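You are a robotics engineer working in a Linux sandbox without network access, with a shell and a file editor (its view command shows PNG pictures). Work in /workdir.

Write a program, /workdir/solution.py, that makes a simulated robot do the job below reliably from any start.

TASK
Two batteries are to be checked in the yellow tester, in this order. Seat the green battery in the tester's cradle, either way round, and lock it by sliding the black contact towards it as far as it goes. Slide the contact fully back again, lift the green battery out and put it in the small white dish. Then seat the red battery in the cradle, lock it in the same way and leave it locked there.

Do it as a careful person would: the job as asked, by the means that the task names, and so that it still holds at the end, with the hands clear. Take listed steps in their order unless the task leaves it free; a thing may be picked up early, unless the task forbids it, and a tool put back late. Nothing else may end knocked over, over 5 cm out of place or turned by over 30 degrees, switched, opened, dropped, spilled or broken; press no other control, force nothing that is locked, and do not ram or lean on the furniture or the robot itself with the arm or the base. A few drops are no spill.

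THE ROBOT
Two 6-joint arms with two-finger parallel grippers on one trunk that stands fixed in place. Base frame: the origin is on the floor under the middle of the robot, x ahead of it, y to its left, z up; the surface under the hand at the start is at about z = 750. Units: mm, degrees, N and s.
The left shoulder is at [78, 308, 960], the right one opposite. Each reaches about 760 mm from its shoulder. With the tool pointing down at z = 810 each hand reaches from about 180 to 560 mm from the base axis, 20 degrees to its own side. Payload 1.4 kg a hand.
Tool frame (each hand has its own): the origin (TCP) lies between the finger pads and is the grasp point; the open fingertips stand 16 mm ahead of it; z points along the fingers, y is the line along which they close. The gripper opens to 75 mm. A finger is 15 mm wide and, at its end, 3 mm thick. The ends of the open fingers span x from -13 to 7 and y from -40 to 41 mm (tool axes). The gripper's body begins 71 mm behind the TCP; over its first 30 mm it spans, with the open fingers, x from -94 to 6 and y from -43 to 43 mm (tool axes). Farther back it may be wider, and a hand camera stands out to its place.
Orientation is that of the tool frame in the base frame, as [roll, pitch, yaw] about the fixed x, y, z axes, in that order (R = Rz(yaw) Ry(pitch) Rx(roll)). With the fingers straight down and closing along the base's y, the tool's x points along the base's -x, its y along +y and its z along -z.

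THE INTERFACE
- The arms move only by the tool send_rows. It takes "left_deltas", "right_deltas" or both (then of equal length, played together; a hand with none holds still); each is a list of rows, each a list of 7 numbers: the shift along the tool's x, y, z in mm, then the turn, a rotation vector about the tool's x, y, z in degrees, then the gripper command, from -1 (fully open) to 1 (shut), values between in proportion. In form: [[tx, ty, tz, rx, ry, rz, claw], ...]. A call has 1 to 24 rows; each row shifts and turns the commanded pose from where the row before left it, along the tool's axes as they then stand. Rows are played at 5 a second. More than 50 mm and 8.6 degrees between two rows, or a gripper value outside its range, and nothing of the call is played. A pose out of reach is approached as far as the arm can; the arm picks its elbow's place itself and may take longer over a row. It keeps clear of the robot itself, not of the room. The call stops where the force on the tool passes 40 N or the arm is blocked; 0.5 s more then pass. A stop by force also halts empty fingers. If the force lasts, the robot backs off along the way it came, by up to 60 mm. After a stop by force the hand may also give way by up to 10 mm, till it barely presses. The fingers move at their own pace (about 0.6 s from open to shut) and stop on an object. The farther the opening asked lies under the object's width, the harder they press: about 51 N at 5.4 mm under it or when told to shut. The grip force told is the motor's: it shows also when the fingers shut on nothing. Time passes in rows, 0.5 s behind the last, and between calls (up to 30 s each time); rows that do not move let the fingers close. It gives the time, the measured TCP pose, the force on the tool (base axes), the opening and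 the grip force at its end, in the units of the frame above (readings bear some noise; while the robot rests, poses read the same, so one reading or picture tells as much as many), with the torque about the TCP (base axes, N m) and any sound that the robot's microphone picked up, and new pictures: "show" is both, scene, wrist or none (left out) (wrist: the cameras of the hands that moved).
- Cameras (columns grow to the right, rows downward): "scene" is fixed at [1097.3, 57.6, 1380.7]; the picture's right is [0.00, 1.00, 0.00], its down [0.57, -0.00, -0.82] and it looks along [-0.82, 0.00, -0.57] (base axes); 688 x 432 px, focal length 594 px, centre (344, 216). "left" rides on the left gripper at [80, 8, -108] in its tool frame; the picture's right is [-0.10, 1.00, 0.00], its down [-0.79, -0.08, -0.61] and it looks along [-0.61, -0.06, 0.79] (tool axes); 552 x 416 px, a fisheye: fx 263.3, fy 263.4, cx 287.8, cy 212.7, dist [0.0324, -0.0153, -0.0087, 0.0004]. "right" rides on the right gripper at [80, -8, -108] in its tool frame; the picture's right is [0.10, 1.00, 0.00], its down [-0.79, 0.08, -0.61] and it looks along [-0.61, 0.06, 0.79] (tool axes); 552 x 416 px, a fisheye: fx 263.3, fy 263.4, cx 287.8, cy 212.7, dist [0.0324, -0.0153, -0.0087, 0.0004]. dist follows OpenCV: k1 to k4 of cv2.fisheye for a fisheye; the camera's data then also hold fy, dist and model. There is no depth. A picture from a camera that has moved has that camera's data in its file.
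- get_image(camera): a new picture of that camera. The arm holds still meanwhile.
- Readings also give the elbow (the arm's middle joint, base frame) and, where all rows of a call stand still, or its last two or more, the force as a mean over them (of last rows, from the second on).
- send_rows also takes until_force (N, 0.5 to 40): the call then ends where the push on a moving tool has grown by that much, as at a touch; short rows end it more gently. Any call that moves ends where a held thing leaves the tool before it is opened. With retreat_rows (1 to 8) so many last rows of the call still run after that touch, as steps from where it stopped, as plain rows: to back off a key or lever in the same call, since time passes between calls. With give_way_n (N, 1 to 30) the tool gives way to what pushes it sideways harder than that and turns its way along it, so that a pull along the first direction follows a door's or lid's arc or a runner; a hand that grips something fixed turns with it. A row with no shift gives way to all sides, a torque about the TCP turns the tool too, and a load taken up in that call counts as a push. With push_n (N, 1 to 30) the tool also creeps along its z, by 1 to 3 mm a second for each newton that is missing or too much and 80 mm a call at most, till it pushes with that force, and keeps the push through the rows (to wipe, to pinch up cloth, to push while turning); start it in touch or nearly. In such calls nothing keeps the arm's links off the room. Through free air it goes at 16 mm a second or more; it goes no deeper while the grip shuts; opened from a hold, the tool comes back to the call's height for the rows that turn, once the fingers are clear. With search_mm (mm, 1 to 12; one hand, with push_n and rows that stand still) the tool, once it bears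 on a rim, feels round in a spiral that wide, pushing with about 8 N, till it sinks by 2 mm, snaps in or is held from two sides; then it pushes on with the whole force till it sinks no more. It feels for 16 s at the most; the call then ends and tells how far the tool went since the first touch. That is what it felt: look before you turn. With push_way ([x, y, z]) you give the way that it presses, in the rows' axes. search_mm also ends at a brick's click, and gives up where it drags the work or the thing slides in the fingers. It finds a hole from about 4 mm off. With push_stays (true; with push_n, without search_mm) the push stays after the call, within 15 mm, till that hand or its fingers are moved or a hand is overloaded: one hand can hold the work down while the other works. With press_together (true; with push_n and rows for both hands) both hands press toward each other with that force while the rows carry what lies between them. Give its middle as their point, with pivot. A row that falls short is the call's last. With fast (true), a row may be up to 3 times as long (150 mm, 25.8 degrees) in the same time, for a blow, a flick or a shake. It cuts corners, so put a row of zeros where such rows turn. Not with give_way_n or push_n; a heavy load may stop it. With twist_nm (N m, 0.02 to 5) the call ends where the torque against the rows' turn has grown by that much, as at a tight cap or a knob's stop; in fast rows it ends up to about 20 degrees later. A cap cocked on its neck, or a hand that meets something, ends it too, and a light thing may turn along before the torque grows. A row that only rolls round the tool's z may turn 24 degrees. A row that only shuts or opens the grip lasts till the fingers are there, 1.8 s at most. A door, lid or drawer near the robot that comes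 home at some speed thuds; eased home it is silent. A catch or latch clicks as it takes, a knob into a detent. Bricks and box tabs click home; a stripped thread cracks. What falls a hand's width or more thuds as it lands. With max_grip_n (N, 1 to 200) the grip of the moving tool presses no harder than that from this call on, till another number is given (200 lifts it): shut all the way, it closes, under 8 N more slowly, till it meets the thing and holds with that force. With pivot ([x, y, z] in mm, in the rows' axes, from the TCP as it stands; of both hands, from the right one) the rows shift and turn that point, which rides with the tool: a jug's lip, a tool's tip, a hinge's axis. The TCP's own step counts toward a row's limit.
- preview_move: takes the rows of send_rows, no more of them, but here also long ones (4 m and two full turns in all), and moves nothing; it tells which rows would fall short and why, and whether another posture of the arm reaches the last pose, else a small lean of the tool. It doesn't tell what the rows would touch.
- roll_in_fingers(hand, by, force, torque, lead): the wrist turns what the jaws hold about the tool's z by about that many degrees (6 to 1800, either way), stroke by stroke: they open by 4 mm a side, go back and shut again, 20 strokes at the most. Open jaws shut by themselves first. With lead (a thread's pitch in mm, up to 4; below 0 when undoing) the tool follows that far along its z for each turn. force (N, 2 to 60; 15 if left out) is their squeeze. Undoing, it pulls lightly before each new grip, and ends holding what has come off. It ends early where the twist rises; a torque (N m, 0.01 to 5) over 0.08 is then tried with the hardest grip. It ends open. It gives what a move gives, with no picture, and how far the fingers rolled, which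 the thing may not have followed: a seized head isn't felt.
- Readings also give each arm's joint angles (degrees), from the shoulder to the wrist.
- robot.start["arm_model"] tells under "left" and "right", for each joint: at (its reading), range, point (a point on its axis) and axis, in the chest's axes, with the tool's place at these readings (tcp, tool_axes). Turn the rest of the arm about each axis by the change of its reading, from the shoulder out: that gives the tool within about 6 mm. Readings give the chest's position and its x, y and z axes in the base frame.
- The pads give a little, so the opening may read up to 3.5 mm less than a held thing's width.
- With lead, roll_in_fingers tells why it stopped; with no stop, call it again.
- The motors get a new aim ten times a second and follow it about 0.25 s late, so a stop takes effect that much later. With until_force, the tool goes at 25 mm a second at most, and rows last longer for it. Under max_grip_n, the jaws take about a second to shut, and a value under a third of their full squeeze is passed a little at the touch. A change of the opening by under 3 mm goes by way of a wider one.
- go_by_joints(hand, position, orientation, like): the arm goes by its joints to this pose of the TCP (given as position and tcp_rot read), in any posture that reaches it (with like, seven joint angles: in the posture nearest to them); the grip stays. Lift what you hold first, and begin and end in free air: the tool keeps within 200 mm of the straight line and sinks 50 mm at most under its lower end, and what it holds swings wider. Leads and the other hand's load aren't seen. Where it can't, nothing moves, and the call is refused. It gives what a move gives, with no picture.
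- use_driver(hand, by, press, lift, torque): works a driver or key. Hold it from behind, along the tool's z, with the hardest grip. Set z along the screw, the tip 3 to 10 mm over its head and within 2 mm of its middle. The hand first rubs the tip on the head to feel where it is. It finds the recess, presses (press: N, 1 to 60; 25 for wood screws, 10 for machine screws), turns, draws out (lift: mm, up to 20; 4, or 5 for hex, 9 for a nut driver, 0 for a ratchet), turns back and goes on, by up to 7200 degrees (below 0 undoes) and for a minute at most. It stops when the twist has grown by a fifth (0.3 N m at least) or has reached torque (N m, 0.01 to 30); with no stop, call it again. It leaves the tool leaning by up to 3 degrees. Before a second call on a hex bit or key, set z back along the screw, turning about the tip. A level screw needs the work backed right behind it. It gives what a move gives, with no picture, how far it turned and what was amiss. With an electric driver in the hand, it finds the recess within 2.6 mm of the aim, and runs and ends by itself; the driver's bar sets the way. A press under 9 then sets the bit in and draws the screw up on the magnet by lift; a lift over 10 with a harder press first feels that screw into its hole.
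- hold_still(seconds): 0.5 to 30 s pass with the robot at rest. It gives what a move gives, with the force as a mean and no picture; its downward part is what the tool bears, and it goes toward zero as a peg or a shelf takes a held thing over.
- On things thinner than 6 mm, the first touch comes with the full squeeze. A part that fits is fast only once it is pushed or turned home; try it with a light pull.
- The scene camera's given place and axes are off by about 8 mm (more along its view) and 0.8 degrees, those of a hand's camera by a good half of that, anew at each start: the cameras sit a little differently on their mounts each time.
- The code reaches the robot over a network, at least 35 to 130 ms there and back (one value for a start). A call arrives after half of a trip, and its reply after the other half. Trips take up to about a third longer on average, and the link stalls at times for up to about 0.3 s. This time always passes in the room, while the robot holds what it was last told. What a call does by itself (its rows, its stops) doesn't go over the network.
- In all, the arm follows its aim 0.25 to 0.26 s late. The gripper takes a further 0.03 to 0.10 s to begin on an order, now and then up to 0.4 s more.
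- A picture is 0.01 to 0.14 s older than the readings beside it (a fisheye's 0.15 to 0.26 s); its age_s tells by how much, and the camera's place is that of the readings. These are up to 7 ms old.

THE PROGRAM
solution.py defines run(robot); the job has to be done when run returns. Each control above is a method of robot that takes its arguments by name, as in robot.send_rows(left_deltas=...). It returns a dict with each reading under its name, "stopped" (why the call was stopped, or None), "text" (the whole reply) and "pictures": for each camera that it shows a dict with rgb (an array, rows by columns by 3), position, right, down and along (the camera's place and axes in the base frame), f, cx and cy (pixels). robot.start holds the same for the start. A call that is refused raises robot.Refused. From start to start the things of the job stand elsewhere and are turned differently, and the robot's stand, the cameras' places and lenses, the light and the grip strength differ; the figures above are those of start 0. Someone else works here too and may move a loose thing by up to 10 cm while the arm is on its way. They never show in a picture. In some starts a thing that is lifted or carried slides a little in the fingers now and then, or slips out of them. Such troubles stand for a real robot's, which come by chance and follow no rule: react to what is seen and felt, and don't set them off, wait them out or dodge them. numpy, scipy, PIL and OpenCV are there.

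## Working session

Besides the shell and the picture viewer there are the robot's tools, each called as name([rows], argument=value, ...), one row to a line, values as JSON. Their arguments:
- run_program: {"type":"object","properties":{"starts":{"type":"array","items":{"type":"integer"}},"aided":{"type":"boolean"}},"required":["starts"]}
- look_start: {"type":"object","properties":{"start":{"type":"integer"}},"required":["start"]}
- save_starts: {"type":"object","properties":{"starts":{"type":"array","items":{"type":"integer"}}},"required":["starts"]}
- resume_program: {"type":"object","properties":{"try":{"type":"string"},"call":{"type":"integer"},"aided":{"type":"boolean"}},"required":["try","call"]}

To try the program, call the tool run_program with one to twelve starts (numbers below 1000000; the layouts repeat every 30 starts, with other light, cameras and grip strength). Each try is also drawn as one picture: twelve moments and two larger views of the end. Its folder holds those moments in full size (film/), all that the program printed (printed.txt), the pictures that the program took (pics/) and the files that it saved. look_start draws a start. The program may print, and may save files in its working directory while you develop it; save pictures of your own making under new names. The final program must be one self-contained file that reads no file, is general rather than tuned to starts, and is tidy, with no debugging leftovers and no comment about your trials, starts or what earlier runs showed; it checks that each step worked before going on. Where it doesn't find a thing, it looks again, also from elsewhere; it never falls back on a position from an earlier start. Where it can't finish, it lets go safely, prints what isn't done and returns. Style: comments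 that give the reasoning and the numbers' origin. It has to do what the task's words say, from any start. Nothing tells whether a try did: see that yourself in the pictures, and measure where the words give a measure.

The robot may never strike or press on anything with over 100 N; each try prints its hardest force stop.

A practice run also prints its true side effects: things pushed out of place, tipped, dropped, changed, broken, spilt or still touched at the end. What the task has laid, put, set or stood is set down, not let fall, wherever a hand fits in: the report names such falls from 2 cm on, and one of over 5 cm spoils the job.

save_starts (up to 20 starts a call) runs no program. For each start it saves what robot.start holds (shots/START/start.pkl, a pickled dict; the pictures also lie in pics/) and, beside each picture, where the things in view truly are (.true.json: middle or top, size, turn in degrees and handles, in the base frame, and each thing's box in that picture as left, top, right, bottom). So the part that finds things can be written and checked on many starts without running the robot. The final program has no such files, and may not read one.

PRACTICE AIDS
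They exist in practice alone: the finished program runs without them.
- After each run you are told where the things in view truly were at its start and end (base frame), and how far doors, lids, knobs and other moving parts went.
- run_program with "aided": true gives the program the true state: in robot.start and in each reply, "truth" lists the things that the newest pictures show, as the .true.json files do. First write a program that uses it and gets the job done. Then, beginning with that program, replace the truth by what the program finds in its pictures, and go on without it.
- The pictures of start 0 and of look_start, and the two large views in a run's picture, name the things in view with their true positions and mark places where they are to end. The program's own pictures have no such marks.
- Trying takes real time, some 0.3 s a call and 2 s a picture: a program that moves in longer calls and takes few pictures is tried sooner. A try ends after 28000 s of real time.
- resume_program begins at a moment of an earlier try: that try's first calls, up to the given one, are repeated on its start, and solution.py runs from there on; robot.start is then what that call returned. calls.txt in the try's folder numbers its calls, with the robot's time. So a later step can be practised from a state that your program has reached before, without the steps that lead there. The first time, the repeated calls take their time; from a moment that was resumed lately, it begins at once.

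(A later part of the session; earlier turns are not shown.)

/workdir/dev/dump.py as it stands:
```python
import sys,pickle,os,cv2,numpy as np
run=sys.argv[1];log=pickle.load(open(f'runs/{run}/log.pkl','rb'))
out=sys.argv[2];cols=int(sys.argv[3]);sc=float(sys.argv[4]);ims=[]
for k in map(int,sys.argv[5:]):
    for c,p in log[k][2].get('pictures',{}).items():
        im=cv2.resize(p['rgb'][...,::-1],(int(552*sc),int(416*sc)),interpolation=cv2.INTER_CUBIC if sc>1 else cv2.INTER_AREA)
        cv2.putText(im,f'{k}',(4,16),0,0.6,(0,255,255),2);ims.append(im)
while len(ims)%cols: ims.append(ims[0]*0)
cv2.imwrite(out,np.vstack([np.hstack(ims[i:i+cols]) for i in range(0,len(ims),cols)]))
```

```bash
cd /workdir && cat src/d_job.py
```

```text
# ---------------------------------------------------------------- the job

def posture(arm, point, yaws, pitch=10.0):
    """The best orientation for working at a point, with its cost (infinite if out of reach).

    The hand should lean by about pitch, which lifts the gripper's body clear of what stands at
    the back of the bench. The camera should be on the robot's side, the wrist should turn
    little, and the elbow should be well bent. Costs count like degrees of unwanted lean.
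    """
    present = heading(arm.rot[:, 0])
    options = sorted((abs(lean - pitch) + 2 * max(-lean, 0) + 1.5 * abs(roll)
                      + 30 * max(np.cos(np.radians(yaw)), 0) + abs(wrap(yaw - present)) / 30,
                      yaw, lean, roll)
                     for yaw, lean, roll in product(yaws, range(-10, 41, 5), range(-20, 21, 5)))
    best = np.inf, None
    for cost, *angles in options:
        if cost >= min(best[0], 70):
            break
        rot = tool_rotation(*angles)
        low = arm.solve(point, rot, margin=5)
        high = None if low is None else arm.solve(point + 50 * Z, rot, margin=3)
        if high is not None:
            cost += max(0, 45 - min(low[2], high[2]))
            if cost < best[0]:
                best = cost, rot
    return best


def reaching(arm, option):
    """The orientation of a posture that has to exist."""
    if option[1] is None:
        raise Trouble(f"the {arm.side} hand cannot reach the place")
    return option[1]


def along(axis):
    """Both yaws that put the fingers on either side of this axis."""
    return heading(axis), heading(-axis)


def pitch_of(rot):
    return -np.degrees(np.arcsin(rot[2, 0]))


class Job:
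    """The steps of the job. Each raises Trouble if it fails, and can then be begun again."""

    # What is carried clears the contact, the highest thing in the work area, by 12 mm.
    CLEAR_Z = DECK_Z + SLIDER[1, 2] + 12
    LOOK_Z = BENCH_Z + 120

    def __init__(self, robot):
        self.robot = robot
        self.arms = Arm(robot, "right"), Arm(robot, "left")
        self.arm = None       # the one at work
        self.parked = set()
        self.colour = None    # of the battery in hand
        self.held = None      # that battery's pose in the hand
        self.seated = None    # the colour of the battery in the cradle
        self.contact = 0.0    # how far the contact stood from its back stop when last seen
        self.known = {}       # each thing's pose when last seen, None if it is lost
        self.note_things(View(robot.start["pictures"]["scene"]), ("tester", "dish", "green", "red"))

    # ------------------------------------------------------------ looking

    def look(self):
        return self.arm.view(self.arm.picture())

    def note_things(self, view, names):
        """Look for things anywhere in a view; those that do not show count as lost."""
        for name in names:
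            if name == "tester":
                pose = find_tester(view)
                if pose:
                    # The distance is the least sure measure, and the deck's height is known.
                    pose = view.slid_to(pose.position, DECK_Z), upright(heading(pose.rot[:, 0]))
            elif name == "dish":
                pose = find_dish(view)
            else:
                pose = next(iter(battery_patches(view, name, BENCH_Z + CELL_RADIUS)), None)
            self.known[name] = pose

    def where(self, name):
        """A thing's last seen pose; if it is lost, it is searched for from several places."""
        if self.known[name] is None and self.arm:
            self.rise(self.LOOK_Z)
            self.note_things(self.look(), [name])
        if self.known[name] is None:
            if self.arm and not self.held:
                self.park(self.arm)
            self.note_things(View(self.robot.get_image(camera="scene")["pictures"]["scene"]), [name])
        for y, x in product((-100, 100, -300, 300), (380, 480)):
            if self.known[name] is None:
                arm = self.arm if self.held else self.arms[y > 0]
                point = np.array([x, y, self.LOOK_Z])
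                rot = posture(arm, point, (150, 180, 210))[1]
                if rot is not None:
                    self.travel(arm, point, rot)
                    self.note_things(self.look(), [name])
        if self.known[name] is None:
            raise self.lost(name)
        return self.known[name]

    def lost(self, name):
        self.known[name] = None
        return Trouble(f"cannot see the {name}" + " battery" * (name in ("green", "red")))

    def see_tester(self):
        """Measure the tester with the hand's camera; gives the view."""
        picture = self.arm.picture()
        view = self.arm.view(picture)
        fit = self.arm.levelled and fit_tester(view, self.known["tester"]) or find_tester(view)
        if not fit:
            raise self.lost("tester")
        self.known["tester"] = self.arm.level(fit)
        return self.arm.view(picture)

    def see_contact(self, view):
        travel = slider_travel(view, self.known["tester"])
        if travel is None:
            raise Trouble("cannot make out the contact")
        self.contact = travel
        return travel

    def see_dish(self):
        """Measure the dish with the hand's camera; gives the view."""
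        view = self.look()
        fit = fit_dish(view, self.known["dish"])
        if not fit or fit.support < 0.75:
            rough = find_dish(view)
            fit = rough and fit_dish(view, rough) or fit
        if not fit:
            raise self.lost("dish")
        self.known["dish"] = fit.position, upright(heading(fit.rot[:, 0]))
        return view

    def ground(self, point):
        """The height of what a battery at this point lies on."""
        for name, box, height in (("tester", SLAB, DECK_Z), ("dish", DISH, BENCH_Z + DISH_FLOOR)):
            if self.known[name]:
                spot = local(self.known[name], point)[:2]
                if np.all(spot > box[0, :2]) and np.all(spot < box[1, :2]):
                    return height
        return BENCH_Z

    def see_battery(self, colour, view):
        """Find a lying battery afresh in a hand's view, nearest to where it was last seen."""
        last = self.known[colour][0]
        if self.ground(last) == DECK_Z:
            view.hide(place(self.known["tester"], corners(SLIDER + self.contact * Y)))
        patches = battery_patches(view, colour, DECK_Z + CELL_RADIUS)
        for middle, rot in sorted(patches, key=lambda pose: np.linalg.norm(pose[0] - last)):
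            middle = view.slid_to(middle, self.ground(middle) + CELL_RADIUS)
            fit = fit_battery(view, colour, (middle - SLEEVE.mean() * rot[:, 0], rot), [6, 4, 3, 1, 10])
            if fit:
                self.known[colour] = cap_first(view, fit)
                return self.known[colour]
        raise self.lost(colour)

    def see_held(self, view):
        """Measure how the battery sits in the fingers, where it may slide or slip out."""
        self.check_grip()
        arm = self.arm
        fit = fit_battery(view, self.colour, self.held_pose(), [5, 0.7, 1.5, 3, 1.5])
        if fit:
            self.held = local(arm.pose, fit.position), arm.rot.T @ fit.rot

    def held_pose(self):
        return place(self.arm.pose, self.held[0]), self.arm.rot @ self.held[1]

    def level_pitch(self):
        """The hand's pitch at which the battery in it lies level."""
        axis = self.held[1][:, 0]
        return np.degrees(np.arctan(-axis[2] / axis[0]))

    def overhang(self):
        """How far the battery in hand reaches below the fingertips."""
        if not self.held:
            return 0.0
        return max(0.0, self.arm.tip[2] + CELL_RADIUS - place(self.held_pose(), CELL_ENDS)[:, 2].min())

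    # ------------------------------------------------------------ moving

    def above(self, point):
        return np.array([point[0], point[1], self.CLEAR_Z + self.overhang()])

    def rise(self, height=0.0):
        """Straight up out of the work, and on to a height if the arm can."""
        arm = self.arm
        if arm.tip[2] < self.above(arm.tip)[2] - 4:
            arm.move(self.above(arm.tip), pace=10)
        if arm.tip[2] < height - 10:
            point = arm.tip + (height - arm.tip[2]) * Z
            rot = posture(arm, point, [heading(arm.rot[:, 0])], pitch_of(arm.rot))[1]
            if rot is not None:
                arm.move(point, rot)

    def park(self, arm):
        """Beside the work area, out of the other arm's way and of the scene camera's sight."""
        if arm is self.arm:
            self.rise(self.LOOK_Z - 30)
        arm.move(np.array([300, 420 if arm.side == "left" else -420, BENCH_Z + 150]), tool_rotation(180))
        self.parked.add(arm)
        if arm is self.arm:
            self.arm = None

    def travel(self, arm, point, rot, opening=None):
        """Bring a hand to a point above the work, with the other one parked."""
        for other in self.arms:
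            if other is not arm and other not in self.parked:
                self.park(other)
        self.arm = arm
        self.parked.discard(arm)
        self.rise()
        arm.move(point, rot, opening)

    def cradle_posture(self, arm, pitch=10.0):
        position, axes = self.where("tester")
        return posture(arm, position, along(axes[:, 1]), pitch)

    def dish_posture(self, arm, pitch=10.0):
        """With the battery along a side or a diagonal of the dish."""
        position, axes = self.where("dish")
        return posture(arm, position, heading(axes[:, 0]) + np.arange(0, 360, 45), pitch)

    def orient(self, arm):
        """A hand's first look at the tester, from high enough for any error of the readings."""
        if not arm.levelled:
            position, axes = self.where("tester")
            point = position + 100 * Z
            self.travel(arm, point, reaching(arm, posture(arm, point, along(axes[:, 1]))), FULL_OPENING)
            arm.calibrate(arm.picture())
            self.see_tester()

    def hover_at_tester(self, arm, y, opening=None, pitch=10.0):
        """Go above a point of the cradle's axis, following the tester if it has been moved.

        Gives the view from there and the orientation for working there.
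        """
        self.orient(arm)
        for _ in range(3):
            rot = reaching(arm, self.cradle_posture(arm, pitch))
            before = self.known["tester"]
            self.travel(arm, self.above(place(before, y * Y)), rot, opening)
            view = self.see_tester()
            twist = heading(before[1].T @ self.known["tester"][1][:, 0])
            if np.linalg.norm(self.known["tester"][0] - before[0]) < 12 and abs(twist) < 8:
                return view, upright(twist) @ rot
        raise Trouble("the tester does not keep still")

    # ------------------------------------------------------------ picking and placing

    def holding(self):
        """Shut on a battery or on the contact, the fingers read 13 to 14 mm."""
        return 10.5 < self.arm.opening < 16

    def check_grip(self):
        if not self.holding():
            raise Trouble("nothing is in the fingers")

    def choose_hand(self, colour, destination):
        """The hand that best reaches both a battery and its destination, and how it grips.

        It picks at the pitch at which it will set down, so that the battery arrives level.
        """
        middle, axes = self.where(colour)
        best = np.inf, None, None
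        for arm in sorted(self.arms, key=lambda arm: arm is not self.arm):
            cost = 0 if self.arm in (arm, None) else 15
            if cost < best[0]:
                there, rot = destination(arm)
                if cost + there < best[0]:
                    here, rot = posture(arm, middle, along(axes[:, 0]), pitch_of(rot))
                    if cost + there + here < best[0]:
                        best = cost + there + here, arm, rot
        if best[1] is None:
            raise Trouble(f"no hand reaches the {colour} battery and its place")
        return best[1:]

    def pick_up(self, colour, destination):
        """Pick a battery up from wherever it lies, following it if it has been moved."""
        for _ in range(5):
            arm, rot = self.choose_hand(colour, destination)
            self.orient(arm)
            before = self.known[colour][0]
            self.travel(arm, self.above(before) + 8 * Z, rot, 30)
            view = self.see_tester() if self.ground(before) == DECK_Z else self.look()
            middle, axes = self.see_battery(colour, view)
            twist = wrap(heading(axes[:, 0]) - heading(rot[:, 0]), 180)
            if np.linalg.norm((middle - before)[:2]) < 20 and abs(twist) < 12:
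                break
        else:
            raise Trouble(f"cannot get the hand over the {colour} battery")
        if self.in_cradle((middle, axes)):
            # Opened by 21 mm, the fingertips come down on the rails and not outside them.
            self.grip_battery(colour, upright(twist) @ rot, 21, DECK_Z + RAIL_HEIGHT)
        else:
            self.grip_battery(colour, upright(twist) @ rot, 30, self.ground(middle))

    def grip_battery(self, colour, rot, opening, floor):
        """Set the fingertips on the floor on either side of a battery, shut them and lift."""
        arm = self.arm
        spot = np.append(self.known[colour][0][:2], floor)
        arm.settle(spot + 22 * Z, rot, opening)
        arm.touch(spot, rot)
        fit = fit_battery(self.look(), colour, self.known[colour], [5, 4, 3, 1, 5])
        if not fit:
            raise Trouble("the battery is not between the fingers")
        ahead, aside, _ = local((arm.tip, upright(heading(arm.rot[:, 0]))), fit.position)
        if abs(ahead) > 9 or abs(aside) > opening / 2 - 5 or arm.sole > fit.position[2] + 1:
            raise Trouble("the fingers came down beside their place")
        arm.set_opening(0)
        self.check_grip()
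        # Shutting centres the battery and turns it parallel to the pads.
        axis = unit(arm.rot.T @ fit.rot[:, 0] * [1, 0, 1])
        across = Y * np.sign(np.cross(axis, Y) @ arm.rot[2])
        self.held = local(arm.pose, fit.position) * [1, 0, 1], np.column_stack([axis, across, np.cross(axis, across)])
        self.colour, self.seated = colour, None
        self.rise()
        self.see_held(self.look())

    def lower(self, name, see, view, rot, floor, steps):
        """Set the battery in hand down on the middle of a thing, centring it at each step.

        floor and steps are heights of the battery's underside over the thing's origin. Gives
        where the battery's middle has come to rest, in the thing's frame.
        """
        def spot(height):
            self.see_held(view)
            return self.known[name][0] + (height + CELL_RADIUS) * Z - rot @ self.held[0]

        for height in steps:
            self.arm.settle(spot(height), rot)
            view = see()
        end = spot(floor)
        if np.linalg.norm((end - self.arm.tip)[:2]) > 7:
            raise Trouble(f"the battery is not over its place in the {name}")
        self.arm.touch(end, rot)
        self.see_held(see())
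        return local(self.known[name], self.held_pose()[0])

    def release(self, opening):
        self.known[self.colour], self.held = self.held_pose(), None
        self.arm.set_opening(opening)
        self.rise()

    def in_cradle(self, battery):
        tester = self.known["tester"]
        across, lengthwise, height = local(tester, battery[0])
        return (abs(across) < 3.5 and abs(lengthwise) < 11 and abs(height - CELL_RADIUS) < 4
                and abs(battery[1][:, 0] @ tester[1][:, 1]) > np.cos(np.radians(8)))

    def lying(self, colour, view):
        """A battery's pose with its height and dip left free, to tell if it is propped up."""
        battery = self.see_battery(colour, view)
        return fit_battery(view, colour, battery, [3, 2, 3, 8, 3]) or battery

    def check_seated(self, colour, view):
        self.seated = None
        if not self.in_cradle(self.lying(colour, view)):
            raise Trouble(f"the {colour} battery does not lie in the cradle")
        self.seated = colour

    def check_in_dish(self, colour):
        """In the white dish the cap hardly shows, so the sleeve is what is checked."""
        battery = self.lying(colour, self.see_dish())
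        ends = local(self.known["dish"], place(battery, np.outer(SLEEVE, X)))
        if np.abs(ends[:, :2]).max() > DISH[1, 0] or ends[:, 2].max() > DISH[1, 2] + 4:
            raise Trouble(f"the {colour} battery does not lie in the dish")

    # ------------------------------------------------------------ the steps

    def seat(self, colour):
        if not self.held:
            if self.contact > 2:
                self.slide(0)
            self.pick_up(colour, self.cradle_posture)
        view, rot = self.hover_at_tester(self.arm, 0, pitch=self.level_pitch())
        # Centred above the contact's top, and again between the contacts.
        across, lengthwise, height = self.lower("tester", self.see_tester, view, rot, 2, (26, 12))
        # The cradle leaves 7 mm at either end, and a battery rolls in from the rails' edges.
        # The fingertips stop on the rails, which keeps it some 6 mm up.
        if abs(across) > 4.5 or abs(lengthwise) > 7 or height > CELL_RADIUS + 10:
            raise Trouble("the battery did not go down into the cradle")
        self.release(22)
        self.check_seated(colour, self.see_tester())

    def slide(self, goal):
        """Slide the contact to one of its stops and see that it stays there; gives the view."""
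        def effort(arm):
            # The contact shows best to a camera on its own side.
            cost, rot = self.cradle_posture(arm)
            return cost + 40 * (rot is not None and rot[:, 0] @ self.known["tester"][1][:, 1] > 0)

        arm = min(self.arms, key=effort)
        view, rot = self.hover_at_tester(arm, -25, opening=30)
        # The contact's upper half is gripped, a little to its back, clear of the battery.
        grip = np.array([0, SLIDER[:, 1].mean() + self.see_contact(view) - 1, 14])
        for lift in (18, 0):
            arm.settle(place(self.known["tester"], grip + lift * Z), rot)
            self.see_tester()
        if np.abs(local(self.known["tester"], arm.tip) - grip).max() > 5:
            raise Trouble("the fingers are not at the contact")
        arm.set_opening(0)
        self.check_grip()
        # The tester is light and loose: pressed down with some 3 N, it keeps its place.
        arm.ease()
        arm.push(-8 * Z)
        way = 1 if goal else -1
        for _ in range(6):
            before = self.contact
            arm.push((goal - before + 3 * way) * self.known["tester"][1][:, 1])
            # The picture reads the travel to 1 mm; at the stop a further push gains nothing.
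            if way * (self.see_contact(self.see_tester()) - before) < 0.5 and way * (goal - self.contact) < 1.5:
                break
        arm.ease()
        arm.set_opening(30)
        self.rise()
        view = self.see_tester()
        if way * (goal - self.see_contact(view)) > 1.5:
            raise Trouble("the contact is not at its stop")
        return view

    def seat_and_lock(self, colour):
        if self.seated != colour:
            self.seat(colour)
        self.check_seated(colour, self.slide(SLIDER_TRAVEL))

    def put_in_dish(self, colour):
        if not self.held:
            self.pick_up(colour, self.dish_posture)
        for _ in range(3):
            rot = reaching(self.arm, self.dish_posture(self.arm, self.level_pitch()))
            before = self.known["dish"][0]
            self.travel(self.arm, self.above(before), rot)
            view = self.see_dish()
            if np.linalg.norm((self.known["dish"][0] - before)[:2]) < 25:
                break
        middle = self.lower("dish", self.see_dish, view, rot, DISH_FLOOR, [22])
        if np.abs(middle[:2]).max() > 12 or middle[2] > DISH_FLOOR + CELL_RADIUS + 8:
            raise Trouble("the battery did not go down into the dish")
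        self.release(24)
        self.check_in_dish(colour)

    # ------------------------------------------------------------ when a step fails

    def recover(self):
        """Get the hand free, keeping a battery only if it is still in the fingers."""
        arm = self.arm
        if arm:
            arm.ease()
            if self.held and not self.holding():
                self.known[self.colour] = self.held = None
            elif not self.held and arm.opening_asked == 0:
                arm.set_opening(min(arm.opening + 9, FULL_OPENING))
            self.rise()

    def finish(self):
        """Set down what is still held, and take the hand away."""
        self.recover()
        if self.held:
            arm = self.arm
            arm.touch(np.append(arm.tip[:2], self.ground(arm.tip) + self.overhang()), arm.rot)
            self.release(24)
        if self.arm:
            self.park(self.arm)


def run(robot):
    job = Job(robot)
    steps = [("seat and lock the green battery", job.seat_and_lock, "green"),
             ("slide the contact back", job.slide, 0),
             ("put the green battery in the dish", job.put_in_dish, "green"),
             ("seat and lock the red battery", job.seat_and_lock, "red")]
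    failures = 0
    while steps and failures < 8:
        name, step, argument = steps[0]
        try:
            if failures:
                job.recover()
            step(argument)
            steps, failures = steps[1:], 0
        except (Trouble, robot.Refused) as trouble:
            print(f"{name}: {trouble}")
            failures += 1
    try:
        job.finish()
    except (Trouble, robot.Refused) as trouble:
        print(f"take the hands away: {trouble}")
    print("Not done: " + "; ".join(step[0] for step in steps) if steps else "Done.")
```

```bash
cd /workdir && ls runs | tail -20; sed -n '1,140p' runs/008_start12/trace.txt | cut -c1-190 | awk '$1>=38 && $1<=70'
```

```text
003_start0
004_start0
005_start0
006_start0
007_start1
007_start12
007_start17
007_start22
007_start25
007_start4
008_start12
008_start2
008_start3
008_start5
008_start6
008_start7
 38 fit_tester [471.3  62.  762.9] yaw 1.3 dip 0.0 sup 0.91 seen 0.62
 38   tip in T [ -0.3 -38.4  15.4] err -4.51 [-1.5  2.3 -0. ]
 41     r to [472.2  23.7 771.3] err [-0.4 -0.1  7.7] rot [0.1 0.  0. ] w 14.0 t 63.3 
 42     r to [471.8  42.2 771.3] err [-1.6 -0.5  8. ] rot [ 0.1  0.1 -0.1] w 14.0 t 65.5 
 43 fit_tester [469.7  64.  764.1] yaw 1.1 dip 0.1 sup 0.93 seen 0.8
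 43   tip in T [  0.1 -22.4  15.2] err -4.64 [-1.4  2.3 -0. ]
 43 slider_travel 16.74
 44     r to [471.8  44.4 771.2] err [-1.5 -2.3  8.1] rot [-0.2  0.5 -0.1] w 14.0 t 66.7 
 45 fit_tester [469.6  64.5 764. ] yaw 1.1 dip 0.1 sup 0.95 seen 0.8
 45   tip in T [  0.2 -22.4  15.3] err -4.62 [-1.3  2.2 -0. ]
 45 slider_travel 16.82
 48     r to [472.5  43.  797.6] err [ 1.5 -0.8  0.9] rot [ 0.1 -0.1 -0.1] w 30.0 t 70.7 
 49 fit_tester [471.3  62.9 766.9] yaw 1.0 dip -0.0 sup 0.93 seen 0.77
 49   tip in T [  2.4 -20.7  31.7] err -7.46 [-1.6  2.2 -0. ]
 49 slider_travel 16.4
 49 battery_patches [array([469.2,  82.5, 771.2])]
 49 fit_battery [469.4  79.  765.7] yaw 92.5 dip 0.1 sup 0.76 seen 0.46
 49 cap_first (array([469.4,  79. , 765.7]), 92)
 49 fit_battery [469.3  79.8 765.3] yaw 92.5 dip 1.0 sup 0.76 seen 0.46
 49 >>>> seat and lock the green battery: the green battery does not lie in the cradle
 49 == recover []
 51     r to [472.7  41.7 797.6] err [ 0.2 -0.4 -0.5] rot [-0.  0.  0.] w 30.0 t 73.2 
 51 == seat ['green']
 51 == slide [0]
 52     r to [471.7  37.8 797.6] err [-0.8 -1.  -1.7] rot [ 0.1  0.2 -0. ] w 30.0 t 74.7 
 52   posture yaw -88 pitch 15 roll -5 q [ 40.  56.  58.  50.  81. -51.]
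 53 fit_tester [470.2  63.5 763.3] yaw 1.2 dip -0.0 sup 0.92 seen 0.7
 53   tip in T [  0.2 -26.7  32.6] err -6.77 [-1.5  2.2 -0. ]
 53 slider_travel 16.25
 54     r to [470.6  40.  796. ] err [-0.3 -1.1  1.8] rot [-0.1 -0.1 -0.2] w 30.0 t 76.0 
 55 fit_tester [469.5  63.7 762.5] yaw 1.1 dip -0.0 sup 0.94 seen 0.73
 55   tip in T [  0.4 -24.8  35.3] err -5.3 [-1.5  2.2 -0. ]
 56     r to [470.   40.2 778. ] err [-1.2  1.2 -0.4] rot [-0.   0.1  0.3] w 30.0 t 77.7 
 57 fit_tester [469.4  64.5 763.6] yaw 1.1 dip 0.0 sup 0.9 seen 0.66
 57   tip in T [ -1.  -23.1  13.9] err -4.95 [-1.4  2.2 -0. ]
 60     r to [469.1  41.2 770. ] err [-0.2 -0.5  7.8] rot [-0.1  0.1 -0.1] w 14.0 t 81.5 
 61     r to [469.5  21.9 770. ] err [0.8 4.2 9. ] rot [ 0.7 -0.2  0.2] w 14.0 t 83.7 
 62 fit_tester [470.3  61.1 767.6] yaw 1.3 dip -0.2 sup 0.85 seen 0.67
 62   tip in T [ -0.8 -34.9  11.5] err -8.43 [-1.6  2.4 -0. ]
 62 slider_travel 3.64
 63     r to [469.6  15.3 766.5] err [0.6 6.8 8.7] rot [ 0.8 -0.5  0.3] w 14.0 t 85.4 
 64 fit_tester [470.1  60.9 764. ] yaw 1.4 dip -0.2 sup 0.83 seen 0.65
 64   tip in T [ -0.8 -38.8  11.4] err -8.29 [-1.8  2.6 -0. ]
 64 slider_travel -0.53
 65     r to [469.7  12.8 766.7] err [0.6 8.6 8.9] rot [ 1.2 -0.6  0.4] w 14.0 t 86.7 
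 66 fit_tester [470.2  60.3 764.3] yaw 1.4 dip -0.2 sup 0.82 seen 0.65
 66   tip in T [ -0.8 -38.9  11.4] err -8.48 [-2.   2.8 -0. ]
 66 slider_travel -0.53
 69     r to [469.8  22.7 797.6] err [ 0.9  0.3 -0.5] rot [ 0.  -0.1 -0. ] w 30.0 t 90.7 
 70 fit_tester [468.2  60.6 761.5] yaw 1.4 dip 0.1 sup 0.93 seen 0.65
 70   tip in T [  1.6 -37.8  35.5] err -6.16 [-1.8  2.7 -0. ]
 70 slider_travel 0.64
 70 == pick_up ['green']
```

```bash
cd /workdir && for s in 12 2 3 5 6 7; do echo "--- $s"; grep -B6 '>>>>' runs/008_start$s/trace.txt | grep -E 'fit_battery|>>>>|fit_tester' | cut -c1-130 | head -12; done; python dev/dump.py 008_start12 /tmp/m.png 2 1.5 49 70
```

```text
--- 12
 49 fit_battery [469.4  79.  765.7] yaw 92.5 dip 0.1 sup 0.76 seen 0.46
 49 fit_battery [469.3  79.8 765.3] yaw 92.5 dip 1.0 sup 0.76 seen 0.46
 49 >>>> seat and lock the green battery: the green battery does not lie in the cradle
109 fit_battery [469.2  78.  766.4] yaw 91.1 dip 0.1 sup 0.75 seen 0.43
109 fit_battery [469.2  78.3 766.3] yaw 91.3 dip 0.2 sup 0.7 seen 0.43
109 >>>> seat and lock the green battery: the green battery does not lie in the cradle
171 fit_battery [471.   77.7 766.4] yaw 92.8 dip 0.1 sup 0.71 seen 0.46
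171 fit_battery [471.1  78.1 766.1] yaw 93.5 dip -0.0 sup 0.8 seen 0.43
171 >>>> seat and lock the green battery: the green battery does not lie in the cradle
232 fit_battery [466.3  74.4 766.9] yaw 91.8 dip 0.1 sup 0.9 seen 0.46
232 fit_battery [466.3  74.6 766.6] yaw 92.6 dip -1.3 sup 0.86 seen 0.46
232 >>>> seat and lock the green battery: the green battery does not lie in the cradle
--- 2
 49 fit_tester [368.7   3.4 765.5] yaw -3.5 dip -0.1 sup 0.91 seen 0.7
 49 >>>> seat and lock the green battery: cannot see the green battery
192 fit_battery [365.1  23.6 767.3] yaw 86.9 dip 1.0 sup 0.82 seen 0.87
192 fit_battery [364.5  11.6 767.6] yaw -92.9 dip -1.4 sup 0.88 seen 0.87
195 >>>> Done.
--- 3
 53 fit_battery [420.3   7.8 767.8] yaw 85.9 dip 0.1 sup 0.8 seen 0.54
 53 fit_battery [420.3   8.5 767.7] yaw 85.9 dip 4.8 sup 0.81 seen 0.57
 53 >>>> seat and lock the green battery: the green battery does not lie in the cradle
 77 fit_battery [415.2   4.7 768.6] yaw 86.0 dip 0.4 sup 0.85 seen 1.0
 81 fit_battery [416.2   4.7 768.9] yaw 86.0 dip 0.5 sup 0.87 seen 1.0
 81 >>>> seat and lock the green battery: the fingers came down beside their place
105 fit_tester [416.9  -6.2 764.4] yaw -4.5 dip 0.0 sup 0.91 seen 0.88
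105 fit_battery [416.8  -3.9 766.1] yaw 85.0 dip 0.8 sup 0.8 seen 0.96
105 fit_battery [416.8  -3.6 765.7] yaw 85.0 dip 0.7 sup 0.82 seen 0.96
105 >>>> seat and lock the green battery: the green battery does not lie in the cradle
108 fit_battery [415.8  -4.6 767.1] yaw 85.1 dip 0.6 sup 0.84 seen 0.96
112 fit_battery [415.9  -5.  768.4] yaw 85.2 dip 0.5 sup 0.8 seen 1.0
--- 5
134 fit_battery [421.    0.4 769.1] yaw 85.2 dip 0.1 sup 0.93 seen 0.59
134 fit_battery [421.1   0.2 769.4] yaw 85.7 dip 1.4 sup 0.89 seen 0.59
134 >>>> seat and lock the red battery: the red battery does not lie in the cradle
193 fit_battery [422.9   0.8 769.2] yaw 84.9 dip 0.1 sup 0.86 seen 0.61
193 fit_battery [423.    0.7 769.7] yaw 85.2 dip 3.1 sup 0.86 seen 0.61
193 >>>> seat and lock the red battery: the red battery does not lie in the cradle
251 fit_battery [418.9   0.2 769.3] yaw 85.2 dip 0.0 sup 0.89 seen 0.59
251 fit_battery [418.9  -0.2 769.6] yaw 85.2 dip -0.0 sup 0.89 seen 0.59
254 >>>> Done.
--- 6
 49 fit_battery [422.1   8.1 768.1] yaw 87.1 dip 0.1 sup 0.84 seen 0.54
 49 fit_battery [422.1   8.6 768. ] yaw 86.6 dip 3.1 sup 0.85 seen 0.59
 49 >>>> seat and lock the green battery: the green battery does not lie in the cradle
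109 fit_battery [422.8   8.3 768. ] yaw 87.7 dip 0.1 sup 0.84 seen 0.54
109 fit_battery [422.8   8.8 767.8] yaw 87.8 dip 2.0 sup 0.84 seen 0.54
109 >>>> seat and lock the green battery: the green battery does not lie in the cradle
170 fit_battery [421.7   9.3 767.9] yaw 87.5 dip 0.2 sup 0.85 seen 0.59
170 fit_battery [421.7   9.9 767.9] yaw 87.6 dip 4.4 sup 0.81 seen 0.59
170 >>>> seat and lock the green battery: the green battery does not lie in the cradle
228 fit_battery [423.2   7.9 768. ] yaw 87.1 dip 0.2 sup 0.85 seen 0.59
228 fit_battery [423.2   8.6 767.9] yaw 87.2 dip 4.0 sup 0.85 seen 0.59
228 >>>> seat and lock the green battery: the green battery does not lie in the cradle
--- 7
 51 fit_battery [365.5  45.7 766. ] yaw 92.3 dip 1.1 sup 0.83 seen 0.91
 51 fit_battery [365.9  34.  765.9] yaw -87.6 dip -1.6 sup 0.81 seen 0.91
 51 >>>> seat and lock the green battery: the green battery does not lie in the cradle
 79 fit_battery [365.6  33.7 768. ] yaw -86.6 dip -0.6 sup 0.87 seen 1.0
 80 >>>> seat and lock the green battery: nothing is in the fingers
122 fit_battery [366.5  45.5 766.4] yaw 93.8 dip 1.1 sup 0.89 seen 0.96
122 fit_battery [367.3  33.7 766.5] yaw -86.2 dip -1.4 sup 0.86 seen 0.96
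122 >>>> seat and lock the green battery: the green battery does not lie in the cradle
181 fit_battery [365.6  45.3 766. ] yaw 94.8 dip 1.2 sup 0.8 seen 0.96
181 fit_battery [366.6  33.5 766. ] yaw -85.3 dip -1.6 sup 0.84 seen 0.96
181 >>>> seat and lock the green battery: the green battery does not lie in the cradle
240 fit_battery [365.4  44.7 766. ] yaw 94.7 dip 1.3 sup 0.84 seen 0.96
```

View /tmp/m.png

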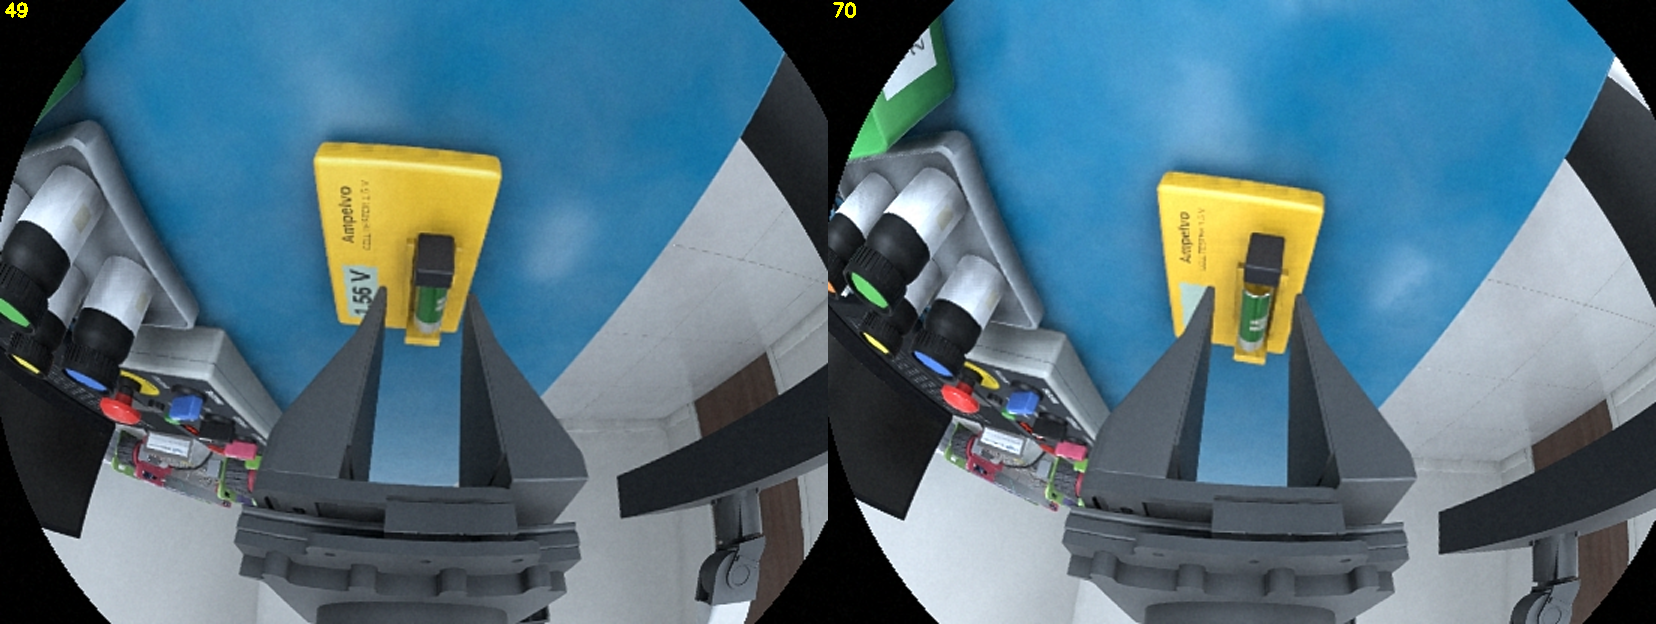

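```bash
cd /workdir && awk '$1>=70 && $1<=100' runs/008_start7/trace.txt | cut -c1-150; python dev/dump.py 008_start7 /tmp/m.png 3 1.1 51 75 79 85 89 93; ls runs/008_start7; tail -n +1 runs/008_start7/calls.txt | sed -n 74,84p | cut -c1-200
```

```text
 71     r to [371.1 -19.5 797.6] err [-0.9 -0.2  0.3] rot [-0.1 -0.   0.1] w 30.0 t 101.0 
 72 fit_tester [368.7  21.3 764.4] yaw 3.3 dip -0.1 sup 0.88 seen 0.7
 72   tip in T [ -0.8 -41.1  33.5] err -5.72 [-4.5  4.   0. ]
 72 slider_travel 0.8
 72 == pick_up ['green']
 73     r to [366.   33.8 805.6] err [-0.1 -1.  -0.5] rot [ 0.2 -0.1 -0.1] w 30.0 t 102.9 
 73   posture yaw -88 pitch 10 roll 0 q [ 48.  40.  86.  41.  83. -43.]
 74 fit_tester [367.2  24.5 763.4] yaw 3.3 dip 0.1 sup 0.93 seen 0.95
 74   tip in T [-0.9  8.2 41.8] err -5.08 [-4.5  3.8  0. ]
 74 battery_patches [array([365.8,  40.8, 771.2])]
 74 fit_battery [364.5  45.1 766.9] yaw 93.7 dip 0.8 sup 0.87 seen 1.0
 74 cap_first (array([365.3,  33.2, 767. ]), -86)
 74 == grip_battery ['green', 30, 764.0]
 75     r to [365.3  33.2 786. ] err [-1.8 -1.1 -1. ] rot [-0.2  0.5  0.2] w 30.0 t 104.8 
 76     r to [365.3  33.2 786. ] err [-0.5 -1.1 -0.9] rot [-0.2  0.1 -0.3] w 30.0 t 106.2 
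 77     r to [365.3  33.2 756. ] err [-0.6 -0.6  8.4] rot [-0.2  0.1 -0. ] w 30.0 t 109.0 
 79 fit_battery [365.6  33.7 768. ] yaw -86.6 dip -0.6 sup 0.87 seen 1.0
 80 >>>> seat and lock the green battery: nothing is in the fingers
 80 == recover []
 83     r to [365.7  31.8 797.6] err [0.7 0.4 0.6] rot [-0.  0.  0.] w 32.2 t 115.5 
 83 == seat ['green']
 83 == pick_up ['green']
 84     r to [365.3  33.2 805.6] err [ 0.3  0.6 -0.3] rot [0.1 0.1 0.1] w 30.2 t 117.0 
 84   posture yaw -86 pitch 10 roll 0 q [ 48.  40.  85.  42.  83. -45.]
 85 fit_tester [366.1  24.7 765.2] yaw 3.5 dip 0.0 sup 0.91 seen 0.95
 85   tip in T [-0.   9.3 40. ] err -6.3 [-4.6  3.8  0. ]
 85 battery_patches [array([358.8,  40.4, 771.2])]
 85 fit_battery [364.4  44.6 767.8] yaw 94.0 dip 0.6 sup 0.85 seen 1.0
 85 cap_first (array([365.2,  32.7, 767.9]), -86)
 85 == grip_battery ['green', 21, 768.5]
 86     r to [365.2  32.7 790.5] err [ 0.9 -1.1 -0.3] rot [ 0.1 -0.1 -0. ] w 21.1 t 118.8 
 87     r to [365.2  32.7 760.5] err [-0.5  0.1  7.7] rot [-0.1  0.1 -0.2] w 21.1 t 121.6 
 89 fit_battery [365.3  32.  767.7] yaw -86.1 dip -0.7 sup 0.78 seen 1.0
 91     r to [364.7  32.6 806.9] err [ 0.7 -0.1 -0.9] rot [-0.1  0.1 -0.1] w 13.0 t 125.8 
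 92 fit_battery [365.7  32.7 804.2] yaw -85.7 dip 0.5 sup 0.85 seen 0.43
 92   held [ 0.1 -0.3  1.9] [0.99, -0.01, -0.16]
 93     r to [366.1  24.6 806.9] err [-0.4  1.2 -0.3] rot [0.1 0.1 0.2] w 13.0 t 127.0 
 93   posture yaw -86 pitch 10 roll 0 q [ 48.  39.  87.  41.  82. -45.]
 94 fit_tester [367.3  22.2 763.3] yaw 3.3 dip 0.0 sup 0.93 seen 0.92
 94   tip in T [-1.4  3.6 43.3] err -5.6 [-4.5  3.7  0. ]
 94 fit_battery [366.   26.1 805.4] yaw -85.8 dip 1.1 sup 0.76 seen 0.46
 94   held [ 0.  -0.3  2. ] [0.99, -0.01, -0.16]
 95     r to [367.   21.9 799.2] err [-0.9  0.3 -1.5] rot [-0.1 -0.1  0.3] w 13.0 t 128.3 
 96 fit_tester [367.   22.4 762.6] yaw 3.3 dip 0.0 sup 0.96 seen 0.89
 96   tip in T [-0.9 -0.2 35.1] err -4.22 [-4.4  3.7  0. ]
 96 fit_battery [366.4  22.7 797. ] yaw -86.1 dip 1.1 sup 0.86 seen 0.46
 96   held [-0.1 -0.3  2.1] [0.99, -0.01, -0.16]
 97     r to [366.7  22.  785.3] err [-1.1  0.1 -0.1] rot [-0.2  0.2 -0.3] w 13.0 t 129.9 
 98 fit_tester [366.7  22.6 763.4] yaw 3.2 dip 0.0 sup 0.94 seen 0.87
 98   tip in T [-1.2 -0.5 21.8] err -3.64 [-4.3  3.7  0. ]
 98 fit_battery [365.9  22.7 783.6] yaw -87.1 dip 0.8 sup 0.68 seen 0.48
 98   held [-0.1 -0.3  2.2] [0.99, -0.0, -0.16]
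 99     r to [366.5  22.1 767.4] err [-1.6 -0.6  3.3] rot [ 0.   0.2 -0.2] w 13.0 t 132.1 
100     r to [366.5  22.1 761.4] err [-1.6 -0.4  8.9] rot [ 0.   0.2 -0.2] w 13.0 t 133.3 
calls.txt
film
film.png
log.pkl
pics
printed.txt
solution.py
state.pkl
trace.txt
74 102.9 s get_image
75 104.8 s send_rows
76 106.2 s send_rows
77 109.0 s send_rows
78 109.9 s send_rows
79 110.0 s get_image
80 111.4 s send_rows
81 112.4 s send_rows
82 113.8 s send_rows
83 115.5 s send_rows
84 117.0 s send_rows
```

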